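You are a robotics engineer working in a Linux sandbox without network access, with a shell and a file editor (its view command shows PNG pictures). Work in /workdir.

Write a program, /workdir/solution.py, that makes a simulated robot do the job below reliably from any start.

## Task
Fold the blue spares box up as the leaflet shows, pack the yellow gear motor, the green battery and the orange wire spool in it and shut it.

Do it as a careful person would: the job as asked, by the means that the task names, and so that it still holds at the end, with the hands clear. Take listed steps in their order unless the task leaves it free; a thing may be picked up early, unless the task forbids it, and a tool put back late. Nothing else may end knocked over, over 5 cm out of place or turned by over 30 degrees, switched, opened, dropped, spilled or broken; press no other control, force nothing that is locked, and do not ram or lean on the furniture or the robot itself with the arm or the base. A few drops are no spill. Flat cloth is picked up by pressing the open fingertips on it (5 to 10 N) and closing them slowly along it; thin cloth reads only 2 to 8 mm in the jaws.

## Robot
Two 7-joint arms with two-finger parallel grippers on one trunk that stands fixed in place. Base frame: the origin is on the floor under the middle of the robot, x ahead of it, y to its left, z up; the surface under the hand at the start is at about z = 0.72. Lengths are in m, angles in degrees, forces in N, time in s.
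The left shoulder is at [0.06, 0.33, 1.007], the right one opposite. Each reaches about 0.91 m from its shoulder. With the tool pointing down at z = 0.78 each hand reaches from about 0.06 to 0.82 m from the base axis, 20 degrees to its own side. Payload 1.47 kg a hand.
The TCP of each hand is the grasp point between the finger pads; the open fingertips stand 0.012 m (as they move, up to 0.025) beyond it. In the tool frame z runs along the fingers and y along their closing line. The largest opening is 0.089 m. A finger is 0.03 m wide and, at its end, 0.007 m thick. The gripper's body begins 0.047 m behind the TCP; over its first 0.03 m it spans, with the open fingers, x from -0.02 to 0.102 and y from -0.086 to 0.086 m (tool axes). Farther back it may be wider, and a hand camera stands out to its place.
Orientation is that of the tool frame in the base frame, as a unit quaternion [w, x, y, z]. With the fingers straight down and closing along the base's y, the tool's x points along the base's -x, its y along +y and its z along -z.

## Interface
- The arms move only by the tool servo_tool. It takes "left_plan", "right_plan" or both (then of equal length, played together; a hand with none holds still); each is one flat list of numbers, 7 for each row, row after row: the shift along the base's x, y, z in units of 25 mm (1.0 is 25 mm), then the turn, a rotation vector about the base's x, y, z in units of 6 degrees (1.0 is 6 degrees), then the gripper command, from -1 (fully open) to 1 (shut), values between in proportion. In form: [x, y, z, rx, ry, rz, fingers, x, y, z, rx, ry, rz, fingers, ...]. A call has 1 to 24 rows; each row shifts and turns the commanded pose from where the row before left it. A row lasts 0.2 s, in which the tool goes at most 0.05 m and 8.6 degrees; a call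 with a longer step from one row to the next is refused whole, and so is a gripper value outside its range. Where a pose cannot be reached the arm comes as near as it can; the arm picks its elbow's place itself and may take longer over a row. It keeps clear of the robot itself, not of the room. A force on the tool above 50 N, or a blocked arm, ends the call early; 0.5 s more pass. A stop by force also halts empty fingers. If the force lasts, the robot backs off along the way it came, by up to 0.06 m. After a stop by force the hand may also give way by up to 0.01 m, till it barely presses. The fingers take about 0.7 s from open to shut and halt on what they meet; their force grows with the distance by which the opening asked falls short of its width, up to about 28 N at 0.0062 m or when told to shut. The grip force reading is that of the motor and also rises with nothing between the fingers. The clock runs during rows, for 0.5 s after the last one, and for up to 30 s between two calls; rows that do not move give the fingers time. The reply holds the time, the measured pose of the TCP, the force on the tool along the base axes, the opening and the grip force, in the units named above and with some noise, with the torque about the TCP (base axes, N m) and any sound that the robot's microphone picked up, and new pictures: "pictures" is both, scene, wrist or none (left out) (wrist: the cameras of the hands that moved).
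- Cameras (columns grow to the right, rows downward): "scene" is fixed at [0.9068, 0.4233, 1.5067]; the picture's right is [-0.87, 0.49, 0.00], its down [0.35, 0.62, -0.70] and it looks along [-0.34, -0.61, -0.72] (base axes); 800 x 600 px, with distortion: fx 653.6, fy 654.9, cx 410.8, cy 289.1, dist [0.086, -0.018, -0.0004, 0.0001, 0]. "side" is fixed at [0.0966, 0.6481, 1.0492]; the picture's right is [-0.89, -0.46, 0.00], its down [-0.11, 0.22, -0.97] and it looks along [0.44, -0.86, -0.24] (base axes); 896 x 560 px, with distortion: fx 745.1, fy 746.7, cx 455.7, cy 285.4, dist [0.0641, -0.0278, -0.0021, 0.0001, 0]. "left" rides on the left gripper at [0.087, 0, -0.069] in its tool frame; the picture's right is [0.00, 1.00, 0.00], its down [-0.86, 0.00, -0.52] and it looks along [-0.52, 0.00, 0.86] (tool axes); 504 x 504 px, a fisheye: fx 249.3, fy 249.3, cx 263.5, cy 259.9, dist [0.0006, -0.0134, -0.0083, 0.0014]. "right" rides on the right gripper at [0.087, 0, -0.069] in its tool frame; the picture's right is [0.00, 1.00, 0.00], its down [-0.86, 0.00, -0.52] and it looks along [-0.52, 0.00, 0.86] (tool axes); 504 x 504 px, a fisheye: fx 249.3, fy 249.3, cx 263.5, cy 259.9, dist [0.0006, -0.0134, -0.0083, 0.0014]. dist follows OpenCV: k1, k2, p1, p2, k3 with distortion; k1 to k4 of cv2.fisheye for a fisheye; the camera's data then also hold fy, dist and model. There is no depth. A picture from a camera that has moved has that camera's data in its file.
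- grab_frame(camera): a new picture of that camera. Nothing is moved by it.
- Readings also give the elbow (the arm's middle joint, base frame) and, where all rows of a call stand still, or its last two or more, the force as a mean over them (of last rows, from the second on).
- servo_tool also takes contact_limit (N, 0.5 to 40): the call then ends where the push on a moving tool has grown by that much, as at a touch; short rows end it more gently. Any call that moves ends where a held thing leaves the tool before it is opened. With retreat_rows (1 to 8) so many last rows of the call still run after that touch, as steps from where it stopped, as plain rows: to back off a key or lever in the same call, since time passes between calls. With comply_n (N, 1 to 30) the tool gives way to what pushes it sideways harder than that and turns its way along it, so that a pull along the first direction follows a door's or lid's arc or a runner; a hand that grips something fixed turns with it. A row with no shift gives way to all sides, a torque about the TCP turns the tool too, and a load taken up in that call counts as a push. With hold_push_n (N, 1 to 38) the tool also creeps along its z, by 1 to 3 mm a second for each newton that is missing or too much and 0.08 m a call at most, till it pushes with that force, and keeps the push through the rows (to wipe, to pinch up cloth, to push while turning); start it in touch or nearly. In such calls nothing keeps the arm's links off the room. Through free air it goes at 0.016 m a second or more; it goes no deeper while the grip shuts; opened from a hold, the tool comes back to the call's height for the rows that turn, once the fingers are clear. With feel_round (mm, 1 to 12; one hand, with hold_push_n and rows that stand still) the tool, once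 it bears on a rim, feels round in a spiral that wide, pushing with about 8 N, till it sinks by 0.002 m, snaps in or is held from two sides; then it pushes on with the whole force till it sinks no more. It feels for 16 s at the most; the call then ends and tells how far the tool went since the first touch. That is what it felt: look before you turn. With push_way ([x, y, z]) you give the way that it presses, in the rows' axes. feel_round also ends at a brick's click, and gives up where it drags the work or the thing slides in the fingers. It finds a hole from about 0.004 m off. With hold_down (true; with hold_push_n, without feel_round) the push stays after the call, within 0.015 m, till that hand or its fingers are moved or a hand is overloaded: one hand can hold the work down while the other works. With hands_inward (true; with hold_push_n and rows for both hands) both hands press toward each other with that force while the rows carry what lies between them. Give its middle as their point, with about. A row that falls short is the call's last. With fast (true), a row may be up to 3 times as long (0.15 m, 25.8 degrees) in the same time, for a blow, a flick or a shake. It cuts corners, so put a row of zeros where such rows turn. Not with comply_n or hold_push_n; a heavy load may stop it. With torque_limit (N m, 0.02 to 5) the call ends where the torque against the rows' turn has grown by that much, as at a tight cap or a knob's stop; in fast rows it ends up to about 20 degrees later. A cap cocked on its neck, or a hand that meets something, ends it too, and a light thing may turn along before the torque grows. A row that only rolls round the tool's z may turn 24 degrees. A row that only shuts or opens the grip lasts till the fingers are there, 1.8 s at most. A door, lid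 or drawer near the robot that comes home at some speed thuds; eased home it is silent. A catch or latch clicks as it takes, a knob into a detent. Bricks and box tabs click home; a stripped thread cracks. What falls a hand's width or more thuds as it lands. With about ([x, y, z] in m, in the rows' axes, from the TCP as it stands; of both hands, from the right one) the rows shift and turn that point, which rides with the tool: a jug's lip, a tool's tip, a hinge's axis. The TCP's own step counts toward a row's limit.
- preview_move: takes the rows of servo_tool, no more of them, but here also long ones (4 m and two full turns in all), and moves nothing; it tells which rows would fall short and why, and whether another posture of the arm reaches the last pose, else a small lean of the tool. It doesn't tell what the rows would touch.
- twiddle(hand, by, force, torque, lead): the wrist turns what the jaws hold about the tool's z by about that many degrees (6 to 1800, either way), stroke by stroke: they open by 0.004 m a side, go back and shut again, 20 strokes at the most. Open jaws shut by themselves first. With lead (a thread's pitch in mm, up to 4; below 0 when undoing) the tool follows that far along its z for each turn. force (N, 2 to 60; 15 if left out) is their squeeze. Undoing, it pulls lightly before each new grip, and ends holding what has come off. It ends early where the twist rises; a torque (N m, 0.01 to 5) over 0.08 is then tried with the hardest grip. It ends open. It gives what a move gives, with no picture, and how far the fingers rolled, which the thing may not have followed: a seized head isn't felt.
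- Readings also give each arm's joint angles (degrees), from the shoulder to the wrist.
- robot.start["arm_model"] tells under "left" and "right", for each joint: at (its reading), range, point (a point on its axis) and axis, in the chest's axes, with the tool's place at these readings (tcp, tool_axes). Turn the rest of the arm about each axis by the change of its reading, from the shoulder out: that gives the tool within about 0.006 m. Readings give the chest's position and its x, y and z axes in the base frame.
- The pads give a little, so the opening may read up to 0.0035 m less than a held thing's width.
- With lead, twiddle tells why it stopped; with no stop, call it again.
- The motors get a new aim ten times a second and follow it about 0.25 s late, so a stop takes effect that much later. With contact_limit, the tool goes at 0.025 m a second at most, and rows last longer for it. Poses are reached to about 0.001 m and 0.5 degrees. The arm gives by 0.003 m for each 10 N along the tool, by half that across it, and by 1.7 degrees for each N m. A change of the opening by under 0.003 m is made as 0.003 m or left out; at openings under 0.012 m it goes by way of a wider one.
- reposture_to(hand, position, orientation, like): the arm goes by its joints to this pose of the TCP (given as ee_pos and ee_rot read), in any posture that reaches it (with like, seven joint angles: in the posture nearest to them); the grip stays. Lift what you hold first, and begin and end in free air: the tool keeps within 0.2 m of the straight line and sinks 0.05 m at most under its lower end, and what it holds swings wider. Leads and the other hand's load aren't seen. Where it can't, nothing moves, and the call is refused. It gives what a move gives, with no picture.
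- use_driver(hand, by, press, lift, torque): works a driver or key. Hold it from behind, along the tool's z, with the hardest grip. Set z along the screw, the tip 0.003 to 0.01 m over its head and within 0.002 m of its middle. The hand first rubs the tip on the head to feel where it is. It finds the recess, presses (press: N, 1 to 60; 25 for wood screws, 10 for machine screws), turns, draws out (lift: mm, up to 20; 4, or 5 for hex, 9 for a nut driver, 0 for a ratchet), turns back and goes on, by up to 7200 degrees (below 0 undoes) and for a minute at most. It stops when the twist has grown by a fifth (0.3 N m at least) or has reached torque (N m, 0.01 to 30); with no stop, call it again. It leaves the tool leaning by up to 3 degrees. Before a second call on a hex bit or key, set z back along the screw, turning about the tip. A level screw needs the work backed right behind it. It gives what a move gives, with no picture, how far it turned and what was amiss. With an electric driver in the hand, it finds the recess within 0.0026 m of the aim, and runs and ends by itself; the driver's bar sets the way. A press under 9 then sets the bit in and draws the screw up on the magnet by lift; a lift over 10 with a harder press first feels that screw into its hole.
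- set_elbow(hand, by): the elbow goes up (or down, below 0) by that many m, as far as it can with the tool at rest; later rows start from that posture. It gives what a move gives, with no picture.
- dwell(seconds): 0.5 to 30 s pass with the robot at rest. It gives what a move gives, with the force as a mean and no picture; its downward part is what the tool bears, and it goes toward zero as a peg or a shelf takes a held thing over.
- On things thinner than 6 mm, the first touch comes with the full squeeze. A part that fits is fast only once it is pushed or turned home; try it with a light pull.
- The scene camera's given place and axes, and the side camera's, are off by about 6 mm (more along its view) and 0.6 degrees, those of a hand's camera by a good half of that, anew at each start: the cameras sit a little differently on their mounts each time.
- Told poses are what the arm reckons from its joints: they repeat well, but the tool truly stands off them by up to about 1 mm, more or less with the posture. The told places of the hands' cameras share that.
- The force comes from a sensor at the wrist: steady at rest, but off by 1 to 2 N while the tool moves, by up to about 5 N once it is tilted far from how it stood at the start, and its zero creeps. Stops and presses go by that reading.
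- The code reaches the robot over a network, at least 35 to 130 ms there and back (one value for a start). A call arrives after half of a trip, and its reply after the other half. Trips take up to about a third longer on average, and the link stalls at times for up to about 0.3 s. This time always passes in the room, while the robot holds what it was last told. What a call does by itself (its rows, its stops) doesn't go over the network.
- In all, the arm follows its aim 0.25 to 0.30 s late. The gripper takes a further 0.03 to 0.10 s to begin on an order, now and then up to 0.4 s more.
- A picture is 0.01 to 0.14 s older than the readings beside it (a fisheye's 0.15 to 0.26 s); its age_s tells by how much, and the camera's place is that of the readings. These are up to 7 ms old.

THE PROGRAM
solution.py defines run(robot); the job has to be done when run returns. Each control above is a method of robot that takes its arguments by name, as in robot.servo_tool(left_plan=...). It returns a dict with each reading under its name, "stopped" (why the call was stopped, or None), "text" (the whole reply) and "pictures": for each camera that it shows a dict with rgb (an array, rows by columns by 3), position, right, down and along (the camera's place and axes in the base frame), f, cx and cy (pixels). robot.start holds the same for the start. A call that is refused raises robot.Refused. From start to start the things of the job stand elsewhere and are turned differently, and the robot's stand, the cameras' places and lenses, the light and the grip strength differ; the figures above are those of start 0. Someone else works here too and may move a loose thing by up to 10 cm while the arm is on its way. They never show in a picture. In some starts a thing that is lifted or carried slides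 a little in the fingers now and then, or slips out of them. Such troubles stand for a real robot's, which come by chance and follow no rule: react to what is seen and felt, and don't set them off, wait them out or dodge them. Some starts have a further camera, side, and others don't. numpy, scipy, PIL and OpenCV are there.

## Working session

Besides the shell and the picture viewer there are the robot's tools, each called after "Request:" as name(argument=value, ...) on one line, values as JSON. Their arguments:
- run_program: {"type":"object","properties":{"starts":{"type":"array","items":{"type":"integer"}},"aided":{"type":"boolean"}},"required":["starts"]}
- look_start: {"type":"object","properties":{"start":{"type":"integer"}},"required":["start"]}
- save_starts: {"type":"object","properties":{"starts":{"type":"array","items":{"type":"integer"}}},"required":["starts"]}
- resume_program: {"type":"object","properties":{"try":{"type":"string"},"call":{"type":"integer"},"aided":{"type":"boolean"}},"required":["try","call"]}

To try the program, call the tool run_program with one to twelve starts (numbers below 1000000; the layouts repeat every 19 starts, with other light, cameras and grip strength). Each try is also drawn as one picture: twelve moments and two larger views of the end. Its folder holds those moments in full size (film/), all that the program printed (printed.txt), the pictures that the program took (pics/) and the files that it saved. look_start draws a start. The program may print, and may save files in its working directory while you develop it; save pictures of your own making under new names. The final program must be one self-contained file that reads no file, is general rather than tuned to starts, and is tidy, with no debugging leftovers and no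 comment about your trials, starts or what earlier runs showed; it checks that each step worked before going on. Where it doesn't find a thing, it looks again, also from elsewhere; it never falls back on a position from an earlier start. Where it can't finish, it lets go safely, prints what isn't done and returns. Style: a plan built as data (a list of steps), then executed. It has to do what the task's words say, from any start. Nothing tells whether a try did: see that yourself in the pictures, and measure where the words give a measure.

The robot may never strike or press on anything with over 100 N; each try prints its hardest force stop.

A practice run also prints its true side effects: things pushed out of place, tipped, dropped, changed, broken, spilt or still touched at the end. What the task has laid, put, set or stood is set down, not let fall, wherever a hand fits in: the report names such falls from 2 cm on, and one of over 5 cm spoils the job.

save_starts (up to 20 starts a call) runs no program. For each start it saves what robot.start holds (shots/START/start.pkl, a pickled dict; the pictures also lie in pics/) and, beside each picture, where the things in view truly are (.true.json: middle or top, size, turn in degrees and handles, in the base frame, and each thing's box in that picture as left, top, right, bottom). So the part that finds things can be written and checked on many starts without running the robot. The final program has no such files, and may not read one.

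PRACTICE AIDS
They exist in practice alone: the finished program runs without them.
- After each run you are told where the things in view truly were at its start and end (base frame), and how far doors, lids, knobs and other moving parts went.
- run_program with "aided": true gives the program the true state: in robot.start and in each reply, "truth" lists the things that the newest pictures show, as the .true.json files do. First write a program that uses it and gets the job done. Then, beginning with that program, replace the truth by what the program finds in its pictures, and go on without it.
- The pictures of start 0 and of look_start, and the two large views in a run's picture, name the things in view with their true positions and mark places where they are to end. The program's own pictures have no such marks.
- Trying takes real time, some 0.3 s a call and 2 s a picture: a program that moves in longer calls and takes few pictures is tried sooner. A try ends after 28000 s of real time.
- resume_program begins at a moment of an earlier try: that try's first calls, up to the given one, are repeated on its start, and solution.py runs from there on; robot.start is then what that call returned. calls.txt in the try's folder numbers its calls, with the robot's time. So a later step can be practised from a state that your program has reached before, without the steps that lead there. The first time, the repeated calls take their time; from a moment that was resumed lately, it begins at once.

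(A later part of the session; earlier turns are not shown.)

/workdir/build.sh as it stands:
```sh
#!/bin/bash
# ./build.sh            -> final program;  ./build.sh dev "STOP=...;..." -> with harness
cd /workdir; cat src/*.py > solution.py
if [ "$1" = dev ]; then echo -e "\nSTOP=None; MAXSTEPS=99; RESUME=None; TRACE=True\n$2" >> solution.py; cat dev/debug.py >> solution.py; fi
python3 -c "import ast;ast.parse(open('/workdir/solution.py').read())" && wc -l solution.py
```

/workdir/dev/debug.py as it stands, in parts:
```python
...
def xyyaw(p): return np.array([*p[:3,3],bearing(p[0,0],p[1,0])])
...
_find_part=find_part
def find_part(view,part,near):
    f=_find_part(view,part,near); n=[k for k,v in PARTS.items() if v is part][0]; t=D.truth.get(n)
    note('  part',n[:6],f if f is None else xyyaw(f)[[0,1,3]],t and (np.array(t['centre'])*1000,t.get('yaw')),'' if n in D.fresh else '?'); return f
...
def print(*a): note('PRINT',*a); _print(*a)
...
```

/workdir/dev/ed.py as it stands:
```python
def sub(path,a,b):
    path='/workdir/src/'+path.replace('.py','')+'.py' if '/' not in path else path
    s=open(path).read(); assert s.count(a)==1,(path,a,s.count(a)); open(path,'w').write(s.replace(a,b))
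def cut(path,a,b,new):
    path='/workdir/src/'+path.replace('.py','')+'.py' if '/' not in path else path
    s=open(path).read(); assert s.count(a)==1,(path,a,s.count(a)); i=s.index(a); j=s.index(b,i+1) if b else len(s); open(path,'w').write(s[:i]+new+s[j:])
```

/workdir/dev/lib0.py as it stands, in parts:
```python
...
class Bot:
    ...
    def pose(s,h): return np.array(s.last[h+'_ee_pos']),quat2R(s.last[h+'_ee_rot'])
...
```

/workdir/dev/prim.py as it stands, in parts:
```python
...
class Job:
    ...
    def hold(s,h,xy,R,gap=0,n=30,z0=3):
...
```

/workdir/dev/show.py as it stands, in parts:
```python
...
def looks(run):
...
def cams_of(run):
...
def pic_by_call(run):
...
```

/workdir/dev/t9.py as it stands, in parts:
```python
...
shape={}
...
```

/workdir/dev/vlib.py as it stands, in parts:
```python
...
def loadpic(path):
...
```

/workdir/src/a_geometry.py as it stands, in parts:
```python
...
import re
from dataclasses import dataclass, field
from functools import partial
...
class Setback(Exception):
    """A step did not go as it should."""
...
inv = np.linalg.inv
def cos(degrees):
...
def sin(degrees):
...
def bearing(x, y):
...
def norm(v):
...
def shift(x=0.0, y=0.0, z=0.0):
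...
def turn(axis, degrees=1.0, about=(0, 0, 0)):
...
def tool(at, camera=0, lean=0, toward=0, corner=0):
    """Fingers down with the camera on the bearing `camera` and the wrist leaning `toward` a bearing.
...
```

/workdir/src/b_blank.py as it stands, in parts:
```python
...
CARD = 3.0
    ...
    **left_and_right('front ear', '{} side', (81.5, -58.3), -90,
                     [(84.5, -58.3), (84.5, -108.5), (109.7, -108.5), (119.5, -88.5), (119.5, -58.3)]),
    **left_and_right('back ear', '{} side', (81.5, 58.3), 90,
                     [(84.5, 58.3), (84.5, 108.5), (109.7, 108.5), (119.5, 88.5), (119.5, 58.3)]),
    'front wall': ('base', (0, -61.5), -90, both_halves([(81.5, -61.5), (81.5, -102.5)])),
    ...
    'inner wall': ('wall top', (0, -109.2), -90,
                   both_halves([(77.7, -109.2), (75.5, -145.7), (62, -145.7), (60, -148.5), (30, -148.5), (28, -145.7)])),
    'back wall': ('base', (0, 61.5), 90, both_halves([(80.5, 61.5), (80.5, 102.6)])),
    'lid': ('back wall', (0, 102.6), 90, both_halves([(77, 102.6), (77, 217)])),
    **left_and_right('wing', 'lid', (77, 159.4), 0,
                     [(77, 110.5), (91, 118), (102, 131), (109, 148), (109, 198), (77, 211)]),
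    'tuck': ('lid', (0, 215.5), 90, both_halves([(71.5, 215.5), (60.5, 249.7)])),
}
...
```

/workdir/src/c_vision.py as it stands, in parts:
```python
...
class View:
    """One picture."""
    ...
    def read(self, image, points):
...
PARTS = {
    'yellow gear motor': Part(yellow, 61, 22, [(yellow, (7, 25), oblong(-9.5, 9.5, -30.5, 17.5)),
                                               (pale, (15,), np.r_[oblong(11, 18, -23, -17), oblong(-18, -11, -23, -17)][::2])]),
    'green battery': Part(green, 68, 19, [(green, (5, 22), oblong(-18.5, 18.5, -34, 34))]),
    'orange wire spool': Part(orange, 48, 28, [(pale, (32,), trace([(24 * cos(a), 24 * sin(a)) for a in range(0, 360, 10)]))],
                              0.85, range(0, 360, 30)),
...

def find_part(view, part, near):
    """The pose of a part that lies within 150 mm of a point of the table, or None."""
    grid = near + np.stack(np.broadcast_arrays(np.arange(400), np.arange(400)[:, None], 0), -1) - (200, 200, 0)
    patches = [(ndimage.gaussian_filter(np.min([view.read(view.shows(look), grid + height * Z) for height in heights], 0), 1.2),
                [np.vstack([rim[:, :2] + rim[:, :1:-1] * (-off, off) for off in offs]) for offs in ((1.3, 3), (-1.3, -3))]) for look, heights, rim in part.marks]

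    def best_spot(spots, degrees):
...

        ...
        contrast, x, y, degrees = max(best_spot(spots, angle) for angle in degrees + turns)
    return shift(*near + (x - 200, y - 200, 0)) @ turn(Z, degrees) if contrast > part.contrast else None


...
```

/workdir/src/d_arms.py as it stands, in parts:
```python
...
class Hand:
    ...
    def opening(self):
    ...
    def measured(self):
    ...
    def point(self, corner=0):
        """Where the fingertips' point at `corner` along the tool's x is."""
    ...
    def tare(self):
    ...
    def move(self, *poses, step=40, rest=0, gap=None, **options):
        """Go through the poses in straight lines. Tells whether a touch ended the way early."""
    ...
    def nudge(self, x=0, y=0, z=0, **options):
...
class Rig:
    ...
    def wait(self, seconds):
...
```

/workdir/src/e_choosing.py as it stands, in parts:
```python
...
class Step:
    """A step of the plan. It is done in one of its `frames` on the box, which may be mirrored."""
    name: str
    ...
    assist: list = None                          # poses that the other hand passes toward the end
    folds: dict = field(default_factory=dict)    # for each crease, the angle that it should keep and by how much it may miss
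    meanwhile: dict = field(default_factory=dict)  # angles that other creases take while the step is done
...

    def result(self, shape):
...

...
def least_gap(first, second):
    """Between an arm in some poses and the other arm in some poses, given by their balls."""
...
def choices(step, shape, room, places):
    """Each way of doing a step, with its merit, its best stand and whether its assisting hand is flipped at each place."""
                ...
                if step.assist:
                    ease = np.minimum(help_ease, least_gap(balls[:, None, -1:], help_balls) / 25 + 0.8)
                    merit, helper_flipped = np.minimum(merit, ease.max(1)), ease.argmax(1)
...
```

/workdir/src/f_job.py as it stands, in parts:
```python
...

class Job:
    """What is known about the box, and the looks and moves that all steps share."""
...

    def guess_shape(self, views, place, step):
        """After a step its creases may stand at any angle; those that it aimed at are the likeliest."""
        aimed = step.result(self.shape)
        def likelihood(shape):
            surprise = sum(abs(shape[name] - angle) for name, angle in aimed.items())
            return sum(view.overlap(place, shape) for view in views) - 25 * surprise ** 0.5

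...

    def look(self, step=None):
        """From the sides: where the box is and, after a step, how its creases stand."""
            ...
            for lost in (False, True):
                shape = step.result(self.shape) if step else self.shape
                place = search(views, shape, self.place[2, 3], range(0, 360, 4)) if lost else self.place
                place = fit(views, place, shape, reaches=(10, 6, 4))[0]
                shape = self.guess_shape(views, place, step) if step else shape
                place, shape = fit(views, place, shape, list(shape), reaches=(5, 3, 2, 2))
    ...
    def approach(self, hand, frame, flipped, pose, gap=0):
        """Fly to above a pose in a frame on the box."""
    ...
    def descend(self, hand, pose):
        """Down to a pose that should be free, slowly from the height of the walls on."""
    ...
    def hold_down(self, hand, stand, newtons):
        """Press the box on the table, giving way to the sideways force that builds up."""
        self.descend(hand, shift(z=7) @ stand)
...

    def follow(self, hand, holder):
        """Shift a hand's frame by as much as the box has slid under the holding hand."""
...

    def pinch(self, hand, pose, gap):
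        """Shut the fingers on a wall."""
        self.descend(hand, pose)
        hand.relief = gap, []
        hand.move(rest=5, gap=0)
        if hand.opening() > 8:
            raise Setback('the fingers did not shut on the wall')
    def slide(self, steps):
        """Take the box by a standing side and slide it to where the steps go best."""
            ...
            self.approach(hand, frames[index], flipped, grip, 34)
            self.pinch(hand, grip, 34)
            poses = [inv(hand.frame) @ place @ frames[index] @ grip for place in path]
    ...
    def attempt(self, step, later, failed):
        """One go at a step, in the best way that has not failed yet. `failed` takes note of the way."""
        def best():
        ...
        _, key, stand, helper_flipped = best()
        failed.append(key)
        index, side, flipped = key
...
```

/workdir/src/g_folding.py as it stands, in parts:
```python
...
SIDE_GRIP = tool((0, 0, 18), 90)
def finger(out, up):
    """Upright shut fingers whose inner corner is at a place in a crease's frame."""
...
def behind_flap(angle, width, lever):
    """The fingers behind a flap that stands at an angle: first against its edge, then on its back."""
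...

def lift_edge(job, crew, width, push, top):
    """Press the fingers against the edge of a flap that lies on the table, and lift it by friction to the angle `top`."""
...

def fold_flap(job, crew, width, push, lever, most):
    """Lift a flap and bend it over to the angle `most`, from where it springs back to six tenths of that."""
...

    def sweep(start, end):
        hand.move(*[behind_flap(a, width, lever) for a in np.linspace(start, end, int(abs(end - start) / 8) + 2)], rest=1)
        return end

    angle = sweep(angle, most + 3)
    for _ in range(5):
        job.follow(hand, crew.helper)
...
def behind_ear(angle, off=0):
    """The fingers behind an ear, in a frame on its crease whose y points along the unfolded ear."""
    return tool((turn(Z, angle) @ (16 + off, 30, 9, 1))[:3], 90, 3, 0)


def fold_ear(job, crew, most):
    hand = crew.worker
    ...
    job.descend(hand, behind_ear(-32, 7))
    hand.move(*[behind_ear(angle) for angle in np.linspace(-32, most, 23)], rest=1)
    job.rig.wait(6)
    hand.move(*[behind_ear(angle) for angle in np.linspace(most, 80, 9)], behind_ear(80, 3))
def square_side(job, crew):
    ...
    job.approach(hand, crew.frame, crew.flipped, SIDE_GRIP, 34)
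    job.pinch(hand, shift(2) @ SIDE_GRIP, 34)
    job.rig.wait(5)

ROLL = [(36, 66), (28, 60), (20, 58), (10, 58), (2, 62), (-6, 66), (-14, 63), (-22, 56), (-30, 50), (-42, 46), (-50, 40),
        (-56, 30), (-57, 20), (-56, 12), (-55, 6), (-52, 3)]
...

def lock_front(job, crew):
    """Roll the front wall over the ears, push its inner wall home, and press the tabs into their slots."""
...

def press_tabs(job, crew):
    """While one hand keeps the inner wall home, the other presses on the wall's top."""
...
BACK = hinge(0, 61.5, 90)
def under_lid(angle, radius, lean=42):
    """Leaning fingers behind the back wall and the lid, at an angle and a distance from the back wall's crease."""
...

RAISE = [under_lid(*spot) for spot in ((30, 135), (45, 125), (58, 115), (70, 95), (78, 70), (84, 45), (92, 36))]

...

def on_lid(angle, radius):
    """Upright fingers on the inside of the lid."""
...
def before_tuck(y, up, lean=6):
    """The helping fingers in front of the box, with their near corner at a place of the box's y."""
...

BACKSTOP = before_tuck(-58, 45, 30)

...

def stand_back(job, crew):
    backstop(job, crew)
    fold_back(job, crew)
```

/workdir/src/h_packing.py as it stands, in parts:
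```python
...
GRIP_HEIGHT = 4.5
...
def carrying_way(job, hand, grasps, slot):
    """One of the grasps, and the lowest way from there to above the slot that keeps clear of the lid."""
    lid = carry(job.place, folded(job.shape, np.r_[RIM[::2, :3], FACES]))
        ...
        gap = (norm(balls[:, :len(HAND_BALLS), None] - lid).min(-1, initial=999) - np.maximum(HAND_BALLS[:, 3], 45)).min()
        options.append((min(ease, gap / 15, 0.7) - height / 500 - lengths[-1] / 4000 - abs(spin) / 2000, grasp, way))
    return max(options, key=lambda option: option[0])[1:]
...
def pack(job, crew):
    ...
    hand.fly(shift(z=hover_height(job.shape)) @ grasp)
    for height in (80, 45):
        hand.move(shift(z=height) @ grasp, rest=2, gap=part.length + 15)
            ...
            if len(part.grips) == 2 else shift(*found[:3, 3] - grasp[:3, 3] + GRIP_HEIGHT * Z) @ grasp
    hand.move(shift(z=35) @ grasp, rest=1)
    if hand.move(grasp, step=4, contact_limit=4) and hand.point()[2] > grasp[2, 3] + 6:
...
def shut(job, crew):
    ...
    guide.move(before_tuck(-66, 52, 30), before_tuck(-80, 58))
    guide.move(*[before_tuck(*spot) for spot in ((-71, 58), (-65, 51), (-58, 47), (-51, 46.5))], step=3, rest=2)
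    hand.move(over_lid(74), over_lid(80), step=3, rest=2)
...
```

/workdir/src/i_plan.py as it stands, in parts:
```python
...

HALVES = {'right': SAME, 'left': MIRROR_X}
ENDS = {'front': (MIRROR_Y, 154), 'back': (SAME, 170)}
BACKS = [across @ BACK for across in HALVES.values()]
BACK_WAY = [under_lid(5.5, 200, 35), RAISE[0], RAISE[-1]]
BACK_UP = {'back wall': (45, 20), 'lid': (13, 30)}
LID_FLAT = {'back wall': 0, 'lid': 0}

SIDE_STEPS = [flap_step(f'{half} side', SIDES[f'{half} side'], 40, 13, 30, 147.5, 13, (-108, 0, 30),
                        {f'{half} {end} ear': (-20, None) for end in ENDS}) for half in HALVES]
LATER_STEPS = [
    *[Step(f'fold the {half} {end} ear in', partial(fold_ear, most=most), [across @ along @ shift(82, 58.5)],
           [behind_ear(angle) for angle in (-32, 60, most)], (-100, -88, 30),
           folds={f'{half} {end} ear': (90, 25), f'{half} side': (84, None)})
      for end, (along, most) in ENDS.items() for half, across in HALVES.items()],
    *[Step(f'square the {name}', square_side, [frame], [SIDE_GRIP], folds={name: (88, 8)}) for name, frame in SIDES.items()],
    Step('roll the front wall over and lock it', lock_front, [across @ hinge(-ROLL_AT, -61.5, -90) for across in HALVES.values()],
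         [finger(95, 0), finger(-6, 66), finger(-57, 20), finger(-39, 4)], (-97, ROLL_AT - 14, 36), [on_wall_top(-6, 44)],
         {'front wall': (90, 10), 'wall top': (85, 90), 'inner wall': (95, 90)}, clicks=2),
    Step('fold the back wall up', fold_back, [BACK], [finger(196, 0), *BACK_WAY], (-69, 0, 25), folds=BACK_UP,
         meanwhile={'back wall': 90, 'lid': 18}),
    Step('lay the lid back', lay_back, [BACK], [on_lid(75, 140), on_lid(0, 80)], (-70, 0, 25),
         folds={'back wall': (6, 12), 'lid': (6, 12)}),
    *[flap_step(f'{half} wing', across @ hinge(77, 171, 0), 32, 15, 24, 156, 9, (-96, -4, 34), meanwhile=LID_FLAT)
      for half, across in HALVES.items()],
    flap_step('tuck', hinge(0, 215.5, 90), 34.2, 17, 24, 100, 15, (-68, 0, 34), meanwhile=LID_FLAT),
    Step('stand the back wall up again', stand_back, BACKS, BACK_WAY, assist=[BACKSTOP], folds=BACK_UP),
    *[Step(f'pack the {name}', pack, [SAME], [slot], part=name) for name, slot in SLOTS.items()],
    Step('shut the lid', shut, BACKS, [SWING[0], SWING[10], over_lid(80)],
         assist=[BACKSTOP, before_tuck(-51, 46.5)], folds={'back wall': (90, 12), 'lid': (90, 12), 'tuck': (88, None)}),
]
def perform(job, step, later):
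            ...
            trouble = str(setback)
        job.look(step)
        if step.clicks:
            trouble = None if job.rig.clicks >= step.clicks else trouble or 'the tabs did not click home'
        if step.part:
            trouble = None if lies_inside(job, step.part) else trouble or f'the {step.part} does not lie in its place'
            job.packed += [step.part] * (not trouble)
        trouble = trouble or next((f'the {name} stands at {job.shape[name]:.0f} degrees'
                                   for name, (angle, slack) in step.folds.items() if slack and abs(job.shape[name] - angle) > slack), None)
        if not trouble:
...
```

```bash
cd /workdir && cp -r src src_055 && cat > /tmp/e1.py <<'E'
exec(open('/workdir/dev/ed.py').read())
# ---- blank model
sub('b_blank',"[(84.5, -58.3), (84.5, -108.5), (109.7, -108.5), (119.5, -88.5), (119.5, -58.3)]","[(84.5, -58.3), (84.5, -110.8), (110, -110.8), (120, -90.8), (120, -58.3)]")
sub('b_blank',"[(84.5, 58.3), (84.5, 108.5), (109.7, 108.5), (119.5, 88.5), (119.5, 58.3)]","[(84.5, 58.3), (84.5, 106), (110, 106), (120, 86), (120, 58.3)]")
sub('b_blank',"[(77.7, -109.2), (75.5, -145.7), (62, -145.7), (60, -148.5), (30, -148.5), (28, -145.7)]","[(77.7, -109.2), (75.5, -148), (62, -148), (60, -150.8), (30, -150.8), (28, -148)]")
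sub('b_blank',"[(77, 102.6), (77, 217)]","[(77, 102.6), (77, 215.5)]")
sub('b_blank',"[(77, 110.5), (91, 118), (102, 131), (109, 148), (109, 198), (77, 211)]","[(77, 108.2), (91, 115.7), (102, 129), (109.2, 145.7), (109.2, 195.7), (77, 208.7)]")
sub('b_blank',"(60.5, 249.7)","(60.5, 247.5)")

# ---- job
sub('f_job','''    def guess_shape(self, views, place, step):
        """After a step its creases may stand at any angle; those that it aimed at are the likeliest."""''','''    def guess_shape(self, views, place, step, smooth):
        """After a step its creases may stand at any angle; if it went smoothly, those that it aimed at are the likeliest."""''')
sub('f_job',"- 25 * surprise ** 0.5","- 25 * smooth * surprise ** 0.5")
sub('f_job',"    def look(self, step=None):","    def look(self, step=None, smooth=True):")
sub('f_job',"shape = step.result(self.shape) if step else self.shape\n                place = search","shape = step.result(self.shape) if step and smooth else self.shape\n                place = search")
sub('f_job',"self.guess_shape(views, place, step) if step","self.guess_shape(views, place, step, smooth) if step")
cut('f_job','''        """Press the box on the table, giving way''','    def follow(','''        """Press the box on the table, giving way to the sideways force that builds up. An arm far out may not bear it all."""
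        self.descend(hand, shift(z=7) @ stand)
        if not hand.move(shift(z=-7) @ stand, step=2, contact_limit=3):
            raise Setback('the box was not felt under the holding hand')
        hand.relief = 0, [shift(z=newtons / 2.6 + 3) @ hand.aim]
        for force in (newtons, 0.8 * newtons, 0.6 * newtons):
            with suppress(Setback):
                for share in (0.4, 0.75, 1, 1):
                    hand.nudge(*hand.force()[:2] / 1.6 * (share > 0.4), rest=3, hold_push_n=share * force, **HOLD_DOWN)
                hand.held_at = hand.measured()
                return
        raise Setback('the box cannot be held down')

''')
sub('f_job','''class Job:''','''HOLD_DOWN = {'hold_down': True, 'push_way': [0, 0, -1]}


class Job:''')
sub('a_geometry',"from dataclasses","from contextlib import suppress\nfrom dataclasses")
sub('f_job',"    def pinch(self, hand, pose, gap):","    def pinch(self, hand, pose, thickness=CARD):")
sub('f_job',"        hand.relief = gap, []\n        hand.move(rest=5, gap=0)\n        if hand.opening() > 8:","        hand.relief = hand.gap, []\n        hand.move(rest=5, gap=0)\n        if hand.opening() > thickness + 5:")
sub('f_job',"self.pinch(hand, grip, 34)","self.pinch(hand, grip)")
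cut('f_job','''        """One go at a step''','''        failed.append(key)''','''        """One go at a step, if possible in a fair way that has not failed yet. `failed` takes note of the way."""
        def ways():
            return [(merit[0], key, stand[0], flipped[0]) for key, merit, stand, flipped in choices(step, self.shape, self.room, self.place[None])]

        if max(way[0] for way in ways()) < (0.45 if len(failed) < 2 else 0.9):
            self.slide([step] + later)
        _, key, stand, helper_flipped = max(ways(), key=lambda way: (min(way[0], 0.3), min(way[0], 1.5) - 0.5 * failed.count(way[1])))
''')

# ---- folding
cut('g_folding','def lift_edge(','def fold_flap(','''def drag_up(hand, width, push, angle, top):
    """Press the fingers against the edge of a flap and lift it by friction, to the angle `top` or till it slips off."""
    aim, grip = np.array([width + 3.0, 0]), max(push, 9)
    for _ in range(10):
        hand.move(finger(*aim), step=3, rest=2)
        force = hand.force()[::2]
        if force[0] > grip - 1.5:
            break
        aim += -min(3.5, (grip - force[0]) / 1.5), np.clip((force[1] - 1) / 3.5, -0.7, 1)
    if force[0] < 1.5:
        raise Setback('the edge of the flap was not felt')
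    touch = hand.point(-15)[::2]
    angle = max(angle, np.degrees(np.arccos(min(1, (touch[0] + 4) / width))))
    pivot = touch - width * np.array([cos(angle), sin(angle)])
    for count in range(30):
        if angle > top:
            break
        stride = 3 if count < 2 else 4 + width / 22
        wanted = grip if count < 2 else np.interp(angle, (25, 50), (push, max(0.4 * push, min(push, 4))))
        heading = angle + np.degrees(stride / width / 2)
        out = np.array([cos(angle), sin(angle)])
        aim += stride * np.array([-sin(heading), cos(heading)]) - out * np.clip((wanted - force @ out) / 2, -2, 2)
        hand.move(finger(*aim), step=stride / 2 + 0.1, rest=2)
        force = hand.force()[::2]
        if norm(force) < 1:
            break
        angle = bearing(*hand.point(-15)[::2] - pivot)
    return angle


def lift_edge(job, crew, width, push, top):
    """Raise a flap that lies on the table. A low first lift leaves its edge in the air, where the next gets a safer hold."""
    hand, reached = crew.worker, 0
    job.descend(hand, finger(width + 8, 6))
    hand.move(rest=2)
    hand.tare()
    if not hand.move(finger(width + 8, -6), step=2, contact_limit=4):
        raise Setback('no table was felt beside the flap')
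    hand.frame = shift(z=hand.point(-15)[2]) @ hand.frame
    for _ in range(4):
        reached = max(reached, drag_up(hand, width, push, 0.3 * reached, top if reached > 20 else 0.6 * top))
        job.follow(hand, crew.helper)
        if reached > top:
            return reached
        hand.move(finger(width + 8, hand.point(-15)[2]), finger(width + 8, 1), step=12)
    raise Setback('the fingers slip off the edge of the flap')


''')
sub('g_folding','''        hand.move(*[behind_flap(a, width, lever) for a in np.linspace(start, end, int(abs(end - start) / 8) + 2)], rest=1)
        return end

    angle = sweep(angle, most + 3)
''','''        way = [behind_flap(a, width, lever) for a in np.linspace(start, end, int(abs(end - start) / 8) + 2)]
        if hand.move(*way, rest=1, **guard):
            raise Setback('the flap is stuck')
        return end

    angle = sweep(angle, most + 3, contact_limit=24)
''')
sub('g_folding',"    def sweep(start, end):","    def sweep(start, end, **guard):")
sub('g_folding','''    """The fingers behind an ear, in a frame on its crease whose y points along the unfolded ear."""
    return tool((turn(Z, angle) @ (16 + off, 30, 9, 1))[:3], 90, 3, 0)''','''    """The fingers behind an ear, in a frame on its crease whose y points along the unfolded ear.

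    They rise as the ear crosses the base, and so draw its lower edge clear of the slots.
    """
    return tool((turn(Z, angle) @ (16 + off, 30, np.interp(angle, (50, 120), (6, 15)), 1))[:3], 90, 3, 0)''')
sub('g_folding','''    hand.move(*[behind_ear(angle) for angle in np.linspace(-32, most, 23)], rest=1)
''','''    if hand.move(*[behind_ear(angle) for angle in np.linspace(-32, most, 23)], rest=1, contact_limit=8):
        raise Setback('the ear is caught')
''')
sub('g_folding',"job.pinch(hand, shift(2) @ SIDE_GRIP, 34)","job.pinch(hand, shift(2) @ SIDE_GRIP)")
cut('g_folding','ROLL = [','ROLL_AT','''ROLL = [(38, 60), (28, 60), (20, 58), (10, 58), (2, 62), (-6, 66), (-14, 63), (-22, 56), (-30, 50), (-42, 47), (-53, 46),
        (-60, 42), (-62, 33), (-60, 22), (-56, 13), (-53, 7)]
''')
cut('g_folding','def lock_front(','def press_tabs(','''def over_front(shape):
    """The way of the fingers that rolls the front wall on from where it was left half raised."""
    slant = np.clip(80 + shape['wall top'] + shape['inner wall'], 100, 175)
    out, up = -4 + 22 * cos(slant), 48 + 22 * sin(slant)
    return [(3, 30), (2.5, 45), (0, 51), (out, up)] + [corner for corner in ROLL if corner[0] < out - 4 and corner[1] <= up]


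def lock_front(job, crew):
    """Roll the front wall over the ears, push its inner wall home, and press the tabs into their slots."""
    hand, helper = crew.worker, crew.helper
    job.approach(hand, crew.frame, crew.flipped, crew.step.way[0])
    if job.shape.get('front wall', 0) < 35:
        lift_edge(job, crew, 89.3, 4.5, 58)
        way = ROLL
    else:
        job.descend(hand, finger(80, 28))
        way = over_front(job.shape)
    if hand.move(*[finger(*corner) for corner in way], step=4, rest=1, contact_limit=26) and hand.point(15)[2] > 20:
        raise Setback('the inner wall is caught')
    aim = np.array([-50.0, 6])
    for _ in range(15):
        hand.move(finger(*aim), step=2, rest=2)
        job.follow(hand, helper)
        (out, _, up), (push, _, load) = hand.point(15), hand.force()
        if out > -7.5 or push < -26:
            break
        aim += 3, np.clip((load + 0.1 * push) / 4, -1, min(1.5, 11 - up))
    if out < -11:
        raise Setback('the inner wall does not go home')
    hand.relief = 0, [hand.frame @ finger(out - 34, aim[1] + rise) @ hand.roll for rise in (4, 12)]
    hand.move(rest=8, hold_push_n=20, **HOLD_DOWN)
    if job.rig.clicks < crew.step.clicks:
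        press_tabs(job, crew)


''')
cut('g_folding','RAISE = [','def on_lid(','''def on_front(tilt):
    """The fingers round the locked front wall, with the box tipped forward on its lower edge."""
    return turn(Y, -tilt, (-124.5, 0, 0)) @ tool((-119.7, 0, 20), 90)


ENTRY = [under_lid(5.5, 200, 35), under_lid(8, 140, 35)]
RAISE = [under_lid(*spot) for spot in ((30, 135), (45, 125), (58, 115), (70, 95), (78, 70), (84, 45), (92, 36))]


def fold_back(job, crew):
    """Tip the box till the fingers get under the lid, set it down again, and push the back wall upright."""
    hand, helper = crew.worker, crew.helper
    job.approach(helper, crew.frame, crew.helper_flipped, on_front(0), 34)
    job.pinch(helper, on_front(0), 3 * CARD)
    job.approach(hand, crew.frame, crew.flipped, ENTRY[0])
    job.descend(hand, ENTRY[0])
    helper.move(on_front(5), on_front(10), step=2, rest=1)
    hand.relief = 0, [hand.frame @ pose @ hand.roll for pose in (RAISE[2], under_lid(25, 190))]
    blocked = hand.move(ENTRY[1], step=5, contact_limit=10)
    helper.move(on_front(5), on_front(0), step=2)
    if blocked or hand.move(*RAISE, step=5, contact_limit=12) and hand.point(-15)[0] > 6:
        raise Setback('the back wall is stuck')
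    job.rig.wait(4)
    hand.move(*RAISE[-2:2:-1], step=10)


''')
sub('g_folding',"BACKSTOP = before_tuck(-58, 45, 30)","BACKSTOP = before_tuck(-57, 45, 30)")
cut('g_folding','''

def stand_back(''',None,'')
sub('h_packing',"((-71, 58), (-65, 51), (-58, 47), (-51, 46.5))","((-70, 58), (-64, 51), (-57, 47), (-49, 46.5))")

# ---- plan
sub('i_plan',"BACK_WAY = [under_lid(5.5, 200, 35), RAISE[0], RAISE[-1]]\nBACK_UP = {'back wall': (45, 20), 'lid': (13, 30)}\n","")
sub('i_plan','''HALVES = {''','''def back_step(name):
    return Step(name, fold_back, [BACK], [ENTRY[0], RAISE[0], RAISE[-1]], assist=[on_front(0), on_front(10)],
                folds={'back wall': (45, 20), 'lid': (13, 30)})


HALVES = {''')
sub('i_plan',"40, 13, 30, 147.5, 13,","40, 13, 30, 147.5, 10,")
sub('i_plan',"[finger(95, 0), finger(-6, 66), finger(-57, 20), finger(-39, 4)]","[finger(97, 0), finger(-6, 66), finger(-60, 22), finger(-38, 4)]")
cut('i_plan',"    Step('fold the back wall up'","    Step('lay the lid back'","    back_step('fold the back wall up'),\n")
sub('i_plan',"{'back wall': (6, 12), 'lid': (6, 12)}","{'back wall': (6, -14), 'lid': (6, -14)}")
sub('i_plan',"34.2, 17, 24, 100, 15,","32, 17, 24, 98, 14,")
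cut('i_plan',"    Step('stand the back wall up again'","    *[Step(f'pack","    back_step('stand the back wall up again'),\n")
sub('i_plan',"before_tuck(-51, 46.5)","before_tuck(-49, 46.5)")
sub('i_plan','''        job.look(step)
        if step.clicks:
            trouble = None if job.rig.clicks >= step.clicks else trouble or 'the tabs did not click home'
''','''        if step.clicks:
            trouble = None if job.rig.clicks >= step.clicks else trouble or 'the tabs did not click home'
        job.look(step, smooth=not trouble)
''')
sub('i_plan',"if slack and abs(job.shape[name] - angle) > slack","if slack and (angle - job.shape[name]) / slack > 1")
sub('e_choosing',"# for each crease, the angle that it should keep and by how much it may miss","# for each crease, the angle that it should keep and how far it may fall short")
sub('e_choosing',"least_gap(balls[:, None, -1:], help_balls)","least_gap(balls[:, None, -1 if step.hold else 2:], help_balls)")
E
python3 /tmp/e1.py && ./build.sh && grep -n "def lower" -A8 src/h_packing.py && awk '$1>=700 && $1<=712' runs/055_start14/trace.txt
```

```text
1442 solution.py
44:def lower(hand, pose, slack):
45-    """Set down what the hand holds. It may be borne up to `slack` above the pose."""
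46-    if not hand.move(shift(z=-10) @ pose, step=3, contact_limit=3) or hand.point()[2] > pose[2, 3] + slack:
47-        raise Setback('the part does not come to rest where it should')
48-
49-
50-def pack(job, crew):
51-    hand, name = crew.worker, crew.step.part
52-    part, seat = PARTS[name], SLOTS[name] @ roll_for(SAME, crew.flipped)
700 1219.2 r 5 c-[552.8 -88.9 724.8] c+[536.5 -63.7 724.8] F[-0.  -0.1  0.7] g61.6 
701 1223.0 r 16 c-[553.2 -89.  915.1] c+[536.9 -63.8 915.1] F[ 0.  -0.2 -0.4] g61.6 
702 1226.6 r 15 c-[469.3 169.7 915. ] c+[439.3 169.2 915.2] F[-0.2 -0.  -0. ] g61.6 
704 1228.8 r 7 c-[469.3 169.2 778.4] c+[439.3 168.6 778.4] F[-0.1 -0.1 -0.1] g61.6 
705 1231.7 r 22 c-[469.4 169.7 749.1] c+[439.4 169.1 749.1] F[-0.3 -0.2  0.9] g61.6 STOP
707 1236.7 r 14 c-[469.1 168.8 915.2] c+[439.1 168.2 915.2] F[ 0.   0.2 -0.3] g61.6 
708 1240.3 r 15 c-[553.9 -89.9 915.5] c+[537.5 -64.8 915.5] F[-0.2 -0.1  0. ] g61.6 
709 1245.7 r 24 c-[553.8 -90.3 843.2] c+[537.4 -65.2 843.2] F[ 0.2 -0.2 -0.1] g61.6 
710 1251.1 r 24 c-[553.6 -90.  771.7] c+[537.2 -64.9 771.7] F[-0.1 -0.1  0.1] g61.6 
711 1255.2 r 19 c-[553.8 -90.  724.8] c+[537.4 -64.9 724.8] F[ 0.3 -0.2  0.2] g61.6 STOP
712 1256.6 r 3 c-[553.8 -90.  724.8] c+[537.4 -64.9 724.8] F[ 0.1 -0.2  0. ] g69.2 
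```

```bash
cd /workdir && cat > /tmp/e2.py <<'E'
exec(open('/workdir/dev/ed.py').read())
sub('c_vision','''def find_part(view, part, near):
    """The pose of a part that lies within 150 mm of a point of the table, or None."""''','''def find_part(view, part, near, share=1.0):
    """The pose of a part that lies within 150 mm of a point of the table and shows a `share` of its contrast, or None."""''')
sub('c_vision',"if contrast > part.contrast else None","if contrast > share * part.contrast else None")
cut('h_packing','''    if not hand.move(shift(z=-10) @ pose, step=3, contact_limit=3)''','''

def pack(''','''    for limit in (4, 7):
        if hand.move(shift(z=-10) @ pose, step=3, contact_limit=limit) and hand.point()[2] < pose[2, 3] + slack:
            return
    raise Setback('the part does not come to rest where it should')
''')
cut('h_packing','''    for height in (80, 45):''','''    hand.move(shift(z=35) @ grasp''','''    hand.move(shift(z=70) @ grasp, rest=2, gap=part.length + 15)
    again = find_part(job.view(hand.side), part, found[:3, 3], 0.6)
    if again is None or norm(again[:3, 3] - found[:3, 3]) > 25:
        raise Setback(f'the {name} is not where it was')
    if len(part.grips) > 2:
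        grasp = shift(*again[:3, 3] - found[:3, 3]) @ grasp
    else:
        grasp = min((again @ tool((0, 0, GRIP_HEIGHT), grip) for grip in part.grips), key=lambda pose: norm(pose[:3, 0] - grasp[:3, 0]))
''')
sub('h_packing','''        options.append((min(ease, gap / 15, 0.7) - height / 500''','''        brink = np.mean([max(0, job.room.edge + 120 - pose[0, 3]) for pose in way])
        options.append((min(ease, gap / 15, 0.7) - brink / 150 - height / 500''')
sub('h_packing',"that keeps clear of the lid.","that keeps clear of the lid and the table's edge.")
sub('/workdir/dev/debug.py',"def find_part(view,part,near):\n    f=_find_part(view,part,near);","def find_part(view,part,near,*a):\n    f=_find_part(view,part,near,*a);")
E
python3 /tmp/e2.py && cat > dev/t24.py <<'E'
exec(open('/workdir/dev/show.py').read())
class Stub(Job):
    def __init__(s,run,L):
        s.cameras=cams_of(run); P=pic_by_call(run); s.V={c:View(s.cameras[c],loadpic(P[n])) for n,c in L['pics']}
        s.place,s.shape,_=L['before']; s.hands={}; s.rig=s
    def wait(s,t): pass
    def view(s,n): return s.V[n]
for run,call in (('055_start17',369),('055_start17',404),('055_start15',300),('055_start15',316),('055_start4',318),('055_start4',353)):
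    L=[l for l in looks(run) if l['call']==call][0]; j=Stub(run,L); j.place=j.place@shift(0,2.3)
    for k in ('front wall','wall top','inner wall'): j.shape.pop(k,None)
    step=[s for s in LATER_STEPS if s.clicks][0]; t=time.time(); j.look(step,False)
    print(run,[(round(j.shape[k]),L['truth'].get(k,{}).get('now')) for k in step.folds],L['tplace'] is not None and xyyaw(inv(L['tplace'])@j.place),'%.1f'%(time.time()-t))
run='055_start14'; C=cams_of(run); P=pic_by_call(run)
for c in (789,791,811,813,833,835):
    v=View(C['right'],loadpic(P[c])); f=find_part(v,PARTS['orange wire spool'],np.array([634,-224,720.]),0.6); print(c,f is not None and xyyaw(f))
E
python3 dev/t24.py
```

```text
055_start17 [(49, 51.4), (94, 56.2), (0, 38.2)] [ 0.32 -0.99  0.5   0.32] 4.4
055_start17 [(49, 51.4), (92, 56.2), (0, 38.2)] [ 0.46 -1.14  0.5   0.23] 4.5
055_start15 [(54, None), (31, 48.4), (20, 3.3)] [-0.37 -0.63  1.1  -0.11] 4.6
055_start15 [(51, 50.8), (46, 48.3), (7, 3.3)] [0.2  0.06 1.1  0.49] 4.7
055_start4 [(50, 50.4), (57, 27.6), (-2, 17.1)] [-0.49  0.15  0.1   0.26] 4.5
055_start4 [(49, 50.2), (57, 27.5), (-3, 17.0)] [ 0.12  0.29  0.1  -0.12] 4.5
789 [ 634.  -225.   720.     0.5]
791 [ 633.  -224.5  720.    -5.5]
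811 [ 634.5 -224.   720.   -30. ]
813 [ 593.  -184.   720.    -3.5]
833 [ 634.  -225.5  720.    -2.5]
835 [ 633.5 -224.5  720.   -22.5]
```

```bash
cd /workdir && python3 - <<'E'
exec(open('/workdir/dev/ed.py').read())
sub('h_packing',"shift(z=70) @ grasp","shift(z=80) @ grasp")
sub('h_packing',"found[:3, 3], 0.6)","found[:3, 3], 0.7)")
E
./build.sh dev "" && python3 -m pyflakes solution.py 2>/dev/null | head
```

```text
1557 solution.py
```

Request:
run_program(starts=[19,20,21,22,23,24,25,26,27,28,29,30], aided=true)

```text
start 19: the program ran to its end; ended at 147 s after 92 calls; force stops 0; side effects: none; picture: runs/056_start19/film.png
truly, at the start (base frame, m): blue spares box middle [0.554, 0.058, 0.721], turned 180.0 degrees; yellow gear motor middle [0.482, -0.351, 0.735], turned 15.0 degrees; blue spares box inside top [0.554, 0.056, 0.723], turned 180.0 degrees; green battery middle [0.566, -0.33, 0.733], turned -75.0 degrees; orange wire spool middle [0.65, -0.308, 0.738], turned -75.0 degrees; blue spares box right side middle [0.452, 0.058, 0.721], turned to 0.0 degrees (shut 90.0, open 0.0); picking tray middle [0.568, -0.33, 0.724], turned -75.0 degrees; blue spares box lid flap middle [0.553, -0.174, 0.721], turned to 0.0 degrees (shut 90.0, open 0.0); blue spares box right back ear middle [0.452, -0.023, 0.721], turned to 0.0 degrees (shut 90.0, open 0.0); blue spares box right lid wing middle [0.461, -0.103, 0.721], turned to 0.0 degrees (shut 90.0, open 0.0); blue spares box right front ear middle [0.452, 0.142, 0.721], turned to -0.0 degrees (shut 90.0, open 0.0); blue spares box lid middle [0.554, -0.101, 0.721], turned to -0.0 degrees (shut 90.0, open 0.0); blue spares box back wall middle [0.554, -0.024, 0.721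], turned to -0.0 degrees (shut 90.0, open 0.0); blue spares box front wall middle [0.554, 0.14, 0.721], turned to -0.0 degrees (shut 90.0, open 0.0); blue spares box wall top middle [0.555, 0.164, 0.721], turned to -0.0 degrees (shut 90.0, open 0.0); blue spares box inner wall middle [0.555, 0.188, 0.721], turned to 0.0 degrees (shut 90.0, open 0.0)
truly, at the end (base frame, m): blue spares box middle [0.556, 0.058, 0.721], turned 180.0 degrees; yellow gear motor middle [0.482, -0.351, 0.735], turned 15.0 degrees; blue spares box inside top [0.556, 0.056, 0.723], turned 180.0 degrees; green battery middle [0.566, -0.33, 0.733], turned -75.0 degrees; orange wire spool middle [0.65, -0.308, 0.738], turned -75.0 degrees; picking tray middle [0.568, -0.33, 0.724], turned -75.0 degrees; blue spares box right front ear middle [0.468, 0.142, 0.742], turned to -15.2 degrees (shut 90.0, open 0.0); blue spares box lid flap middle [0.555, -0.174, 0.722], turned to -0.0 degrees (shut 90.0, open 0.0); blue spares box inner wall middle [0.557, 0.188, 0.722], turned to -0.0 degrees (shut 90.0, open 0.0); blue spares box right lid wing middle [0.463, -0.103, 0.722], turned to -0.0 degrees (shut 90.0, open 0.0); blue spares box wall top middle [0.557, 0.164, 0.722], turned to -0.0 degrees (shut 90.0, open 0.0); blue spares box front wall middle [0.557, 0.14, 0.722], turned to 0.0 degrees (shut 90.0, open 0.0); blue spares box lid middle [0.555, -0.101, 0.722], turned to -0.0 degrees (shut 90.0, open 0.0); blue spares box right side middle [0.474, 0.059, 0.742], turned to 87.4 degrees (shut 90.0, open 0.0); blue spares box right back ear middle [0.467, -0.022, 0.742], turned to -15.2 degrees (shut 90.0, open 0.0); blue spares box left lid wing middle [0.647, -0.104, 0.722], turned to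 -0.0 degrees (shut 90.0, open 0.0)
truly, parts that move: blue spares box right side turns from 90 (shut) to 0 (open) degrees: 0 at the start, 0 to 147.6 on the way, 87.4 at the end; blue spares box lid flap turns from 90 (shut) to 0 (open) degrees: 0 at the start, 0 to 0 on the way, -0 at the end; blue spares box right back ear turns from 90 (shut) to 0 (open) degrees: 0 at the start, -32.6 to 0.1 on the way, -15.2 at the end; blue spares box right lid wing turns from 90 (shut) to 0 (open) degrees: 0 at the start, 0 to 0 on the way, -0 at the end; blue spares box right front ear turns from 90 (shut) to 0 (open) degrees: -0 at the start, -32.7 to -0 on the way, -15.2 at the end; blue spares box lid turns from 90 (shut) to 0 (open) degrees: -0 at the start, -0.1 to -0 on the way, -0 at the end; blue spares box back wall turns from 90 (shut) to 0 (open) degrees: -0 at the start, -0 to 0.1 on the way, 0 at the end; blue spares box front wall turns from 90 (shut) to 0 (open) degrees: -0 at the start, -0 to -0 on the way, 0 at the end
le "solution.py", line 1554, in run
    else: _run(spy)
          ~~~~^^^^^
  File "solution.py", line 1442, in run
    perform(job, plan[0], plan[1:])
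    ~~~~~~~^^^^^^^^^^^^^^^^^^^^^^^^
  File "solution.py", line 1533, in perform
    _perform(job,step,later)
    ~~~~~~~~^^^^^^^^^^^^^^^^
  File "solution.py", line 1413, in perform
    job.look(step, smooth=not trouble)
    ~~~~~~~~^^^^^^^^^^^^^^^^^^^^^^^^^^
  File "solution.py", line 1501, in g
    r=f(s,*a,**k); after(s,r,*a,**k); return r
                   ~~~~~^^^^^^^^^^^^
TypeError: <lambda>() got an unexpected keyword argument 'smooth'

start 20: the program ran to its end; ended at 136 s after 90 calls; force stops 0; side effects: none; picture: runs/056_start20/film.png
truly, at the start (base frame, m): blue spares box middle [0.404, 0.122, 0.721], turned 5.0 degrees; yellow gear motor middle [0.504, -0.145, 0.735], turned -154.0 degrees; blue spares box inside top [0.404, 0.123, 0.723], turned 5.0 degrees; green battery middle [0.426, -0.182, 0.733], turned 116.0 degrees; orange wire spool middle [0.348, -0.22, 0.738], turned 116.0 degrees; box leaflet middle [0.703, 0.026, 0.853], turned -90.0 degrees; blue spares box right side middle [0.506, 0.131, 0.721], turned to 0.0 degrees (shut 90.0, open 0.0); blue spares box right back ear middle [0.499, 0.212, 0.721], turned to 0.0 degrees (shut 90.0, open 0.0); blue spares box right front ear middle [0.513, 0.047, 0.721], turned to -0.0 degrees (shut 90.0, open 0.0); blue spares box right lid wing middle [0.482, 0.291, 0.721], turned to 0.0 degrees (shut 90.0, open 0.0); picking tray middle [0.424, -0.183, 0.724], turned 116.0 degrees; blue spares box back wall middle [0.397, 0.204, 0.721], turned to -0.0 degrees (shut 90.0, open 0.0); blue spares box front wall middle [0.411, 0.04, 0.721], turned to -0.0 degrees (shut 90.0, open 0.0); blue spares box lid middle [0.39, 0.28, 0.721], turned to -0.0 degrees (shut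 90.0, open 0.0); blue spares box wall top middle [0.413, 0.016, 0.721], turned to -0.0 degrees (shut 90.0, open 0.0); blue spares box inner wall middle [0.415, -0.007, 0.721], turned to 0.0 degrees (shut 90.0, open 0.0)
truly, at the end (base frame, m): blue spares box middle [0.406, 0.123, 0.721], turned 5.0 degrees; yellow gear motor middle [0.504, -0.145, 0.735], turned -154.0 degrees; blue spares box inside top [0.405, 0.124, 0.723], turned 5.0 degrees; green battery middle [0.426, -0.182, 0.733], turned 116.0 degrees; orange wire spool middle [0.348, -0.22, 0.738], turned 116.0 degrees; picking tray middle [0.424, -0.183, 0.724], turned 116.0 degrees; blue spares box lid flap middle [0.386, 0.354, 0.721], turned to -0.0 degrees (shut 90.0, open 0.0); blue spares box inner wall middle [0.417, -0.007, 0.722], turned to -0.0 degrees (shut 90.0, open 0.0); blue spares box left front ear middle [0.319, 0.034, 0.742], turned to -27.8 degrees (shut 90.0, open 0.0); blue spares box wall top middle [0.415, 0.017, 0.722], turned to -0.0 degrees (shut 90.0, open 0.0); blue spares box front wall middle [0.413, 0.041, 0.722], turned to 0.0 degrees (shut 90.0, open 0.0); blue spares box lid middle [0.392, 0.281, 0.722], turned to -0.0 degrees (shut 90.0, open 0.0); blue spares box right lid wing middle [0.484, 0.291, 0.722], turned to -0.0 degrees (shut 90.0, open 0.0); blue spares box left lid wing middle [0.3, 0.276, 0.722], turned to -0.0 degrees (shut 90.0, open 0.0); blue spares box right front ear middle [0.514, 0.048, 0.722], turned to 0.0 degrees (shut 90.0, open 0.0); blue spares box left side middle [0.325, 0.116, 0.742], turned to 90.4 degrees (shut 90.0, open 0.0)
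truly, parts that move: blue spares box right side turns from 90 (shut) to 0 (open) degrees: 0 at the start, 0 to 0.1 on the way, 0.1 at the end; blue spares box right back ear turns from 90 (shut) to 0 (open) degrees: 0 at the start, 0 to 0.2 on the way, 0.2 at the end; blue spares box right front ear turns from 90 (shut) to 0 (open) degrees: -0 at the start, -0 to -0 on the way, 0 at the end; blue spares box right lid wing turns from 90 (shut) to 0 (open) degrees: 0 at the start, 0 to 0 on the way, -0 at the end; blue spares box back wall turns from 90 (shut) to 0 (open) degrees: -0 at the start, -0 to 0.2 on the way, 0 at the end; blue spares box front wall turns from 90 (shut) to 0 (open) degrees: -0 at the start, -0 to -0 on the way, 0 at the end; blue spares box lid turns from 90 (shut) to 0 (open) degrees: -0 at the start, -0.1 to -0 on the way, -0 at the end; blue spares box wall top turns from 90 (shut) to 0 (open) degrees: -0 at the start, -0 to -0 on the way, -0 at the end
le "solution.py", line 1554, in run
    else: _run(spy)
          ~~~~^^^^^
  File "solution.py", line 1442, in run
    perform(job, plan[0], plan[1:])
    ~~~~~~~^^^^^^^^^^^^^^^^^^^^^^^^
  File "solution.py", line 1533, in perform
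    _perform(job,step,later)
    ~~~~~~~~^^^^^^^^^^^^^^^^
  File "solution.py", line 1413, in perform
    job.look(step, smooth=not trouble)
    ~~~~~~~~^^^^^^^^^^^^^^^^^^^^^^^^^^
  File "solution.py", line 1501, in g
    r=f(s,*a,**k); after(s,r,*a,**k); return r
                   ~~~~~^^^^^^^^^^^^
TypeError: <lambda>() got an unexpected keyword argument 'smooth'

start 21: the program ran to its end; ended at 138 s after 94 calls; force stops 0; side effects: none; picture: runs/056_start21/film.png
truly, at the start (base frame, m): blue spares box middle [0.482, 0.108, 0.721], turned 54.0 degrees; yellow gear motor middle [0.619, -0.111, 0.735], turned -169.0 degrees; blue spares box inside top [0.481, 0.109, 0.723], turned 54.0 degrees; green battery middle [0.534, -0.125, 0.733], turned 101.0 degrees; orange wire spool middle [0.448, -0.142, 0.738], turned 101.0 degrees; blue spares box right back ear middle [0.476, 0.238, 0.721], turned to 0.0 degrees (shut 90.0, open 0.0); blue spares box back wall middle [0.416, 0.156, 0.721], turned to -0.0 degrees (shut 90.0, open 0.0); blue spares box right lid wing middle [0.406, 0.278, 0.721], turned to 0.0 degrees (shut 90.0, open 0.0); blue spares box right side middle [0.542, 0.19, 0.721], turned to 0.0 degrees (shut 90.0, open 0.0); blue spares box lid middle [0.353, 0.202, 0.721], turned to -0.0 degrees (shut 90.0, open 0.0); blue spares box right front ear middle [0.61, 0.141, 0.721], turned to -0.0 degrees (shut 90.0, open 0.0); blue spares box lid flap middle [0.295, 0.245, 0.721], turned to 0.0 degrees (shut 90.0, open 0.0); blue spares box left back ear middle [0.356, 0.074, 0.721], turned to 0.0 degrees (shut 90.0, open 0.0); blue spares box front wall middle [0.549, 0.059, 0.721], turned to -0.0 degrees (shut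 90.0, open 0.0); blue spares box left lid wing middle [0.297, 0.129, 0.721], turned to 0.0 degrees (shut 90.0, open 0.0); blue spares box left side middle [0.422, 0.025, 0.721], turned to 0.0 degrees (shut 90.0, open 0.0)
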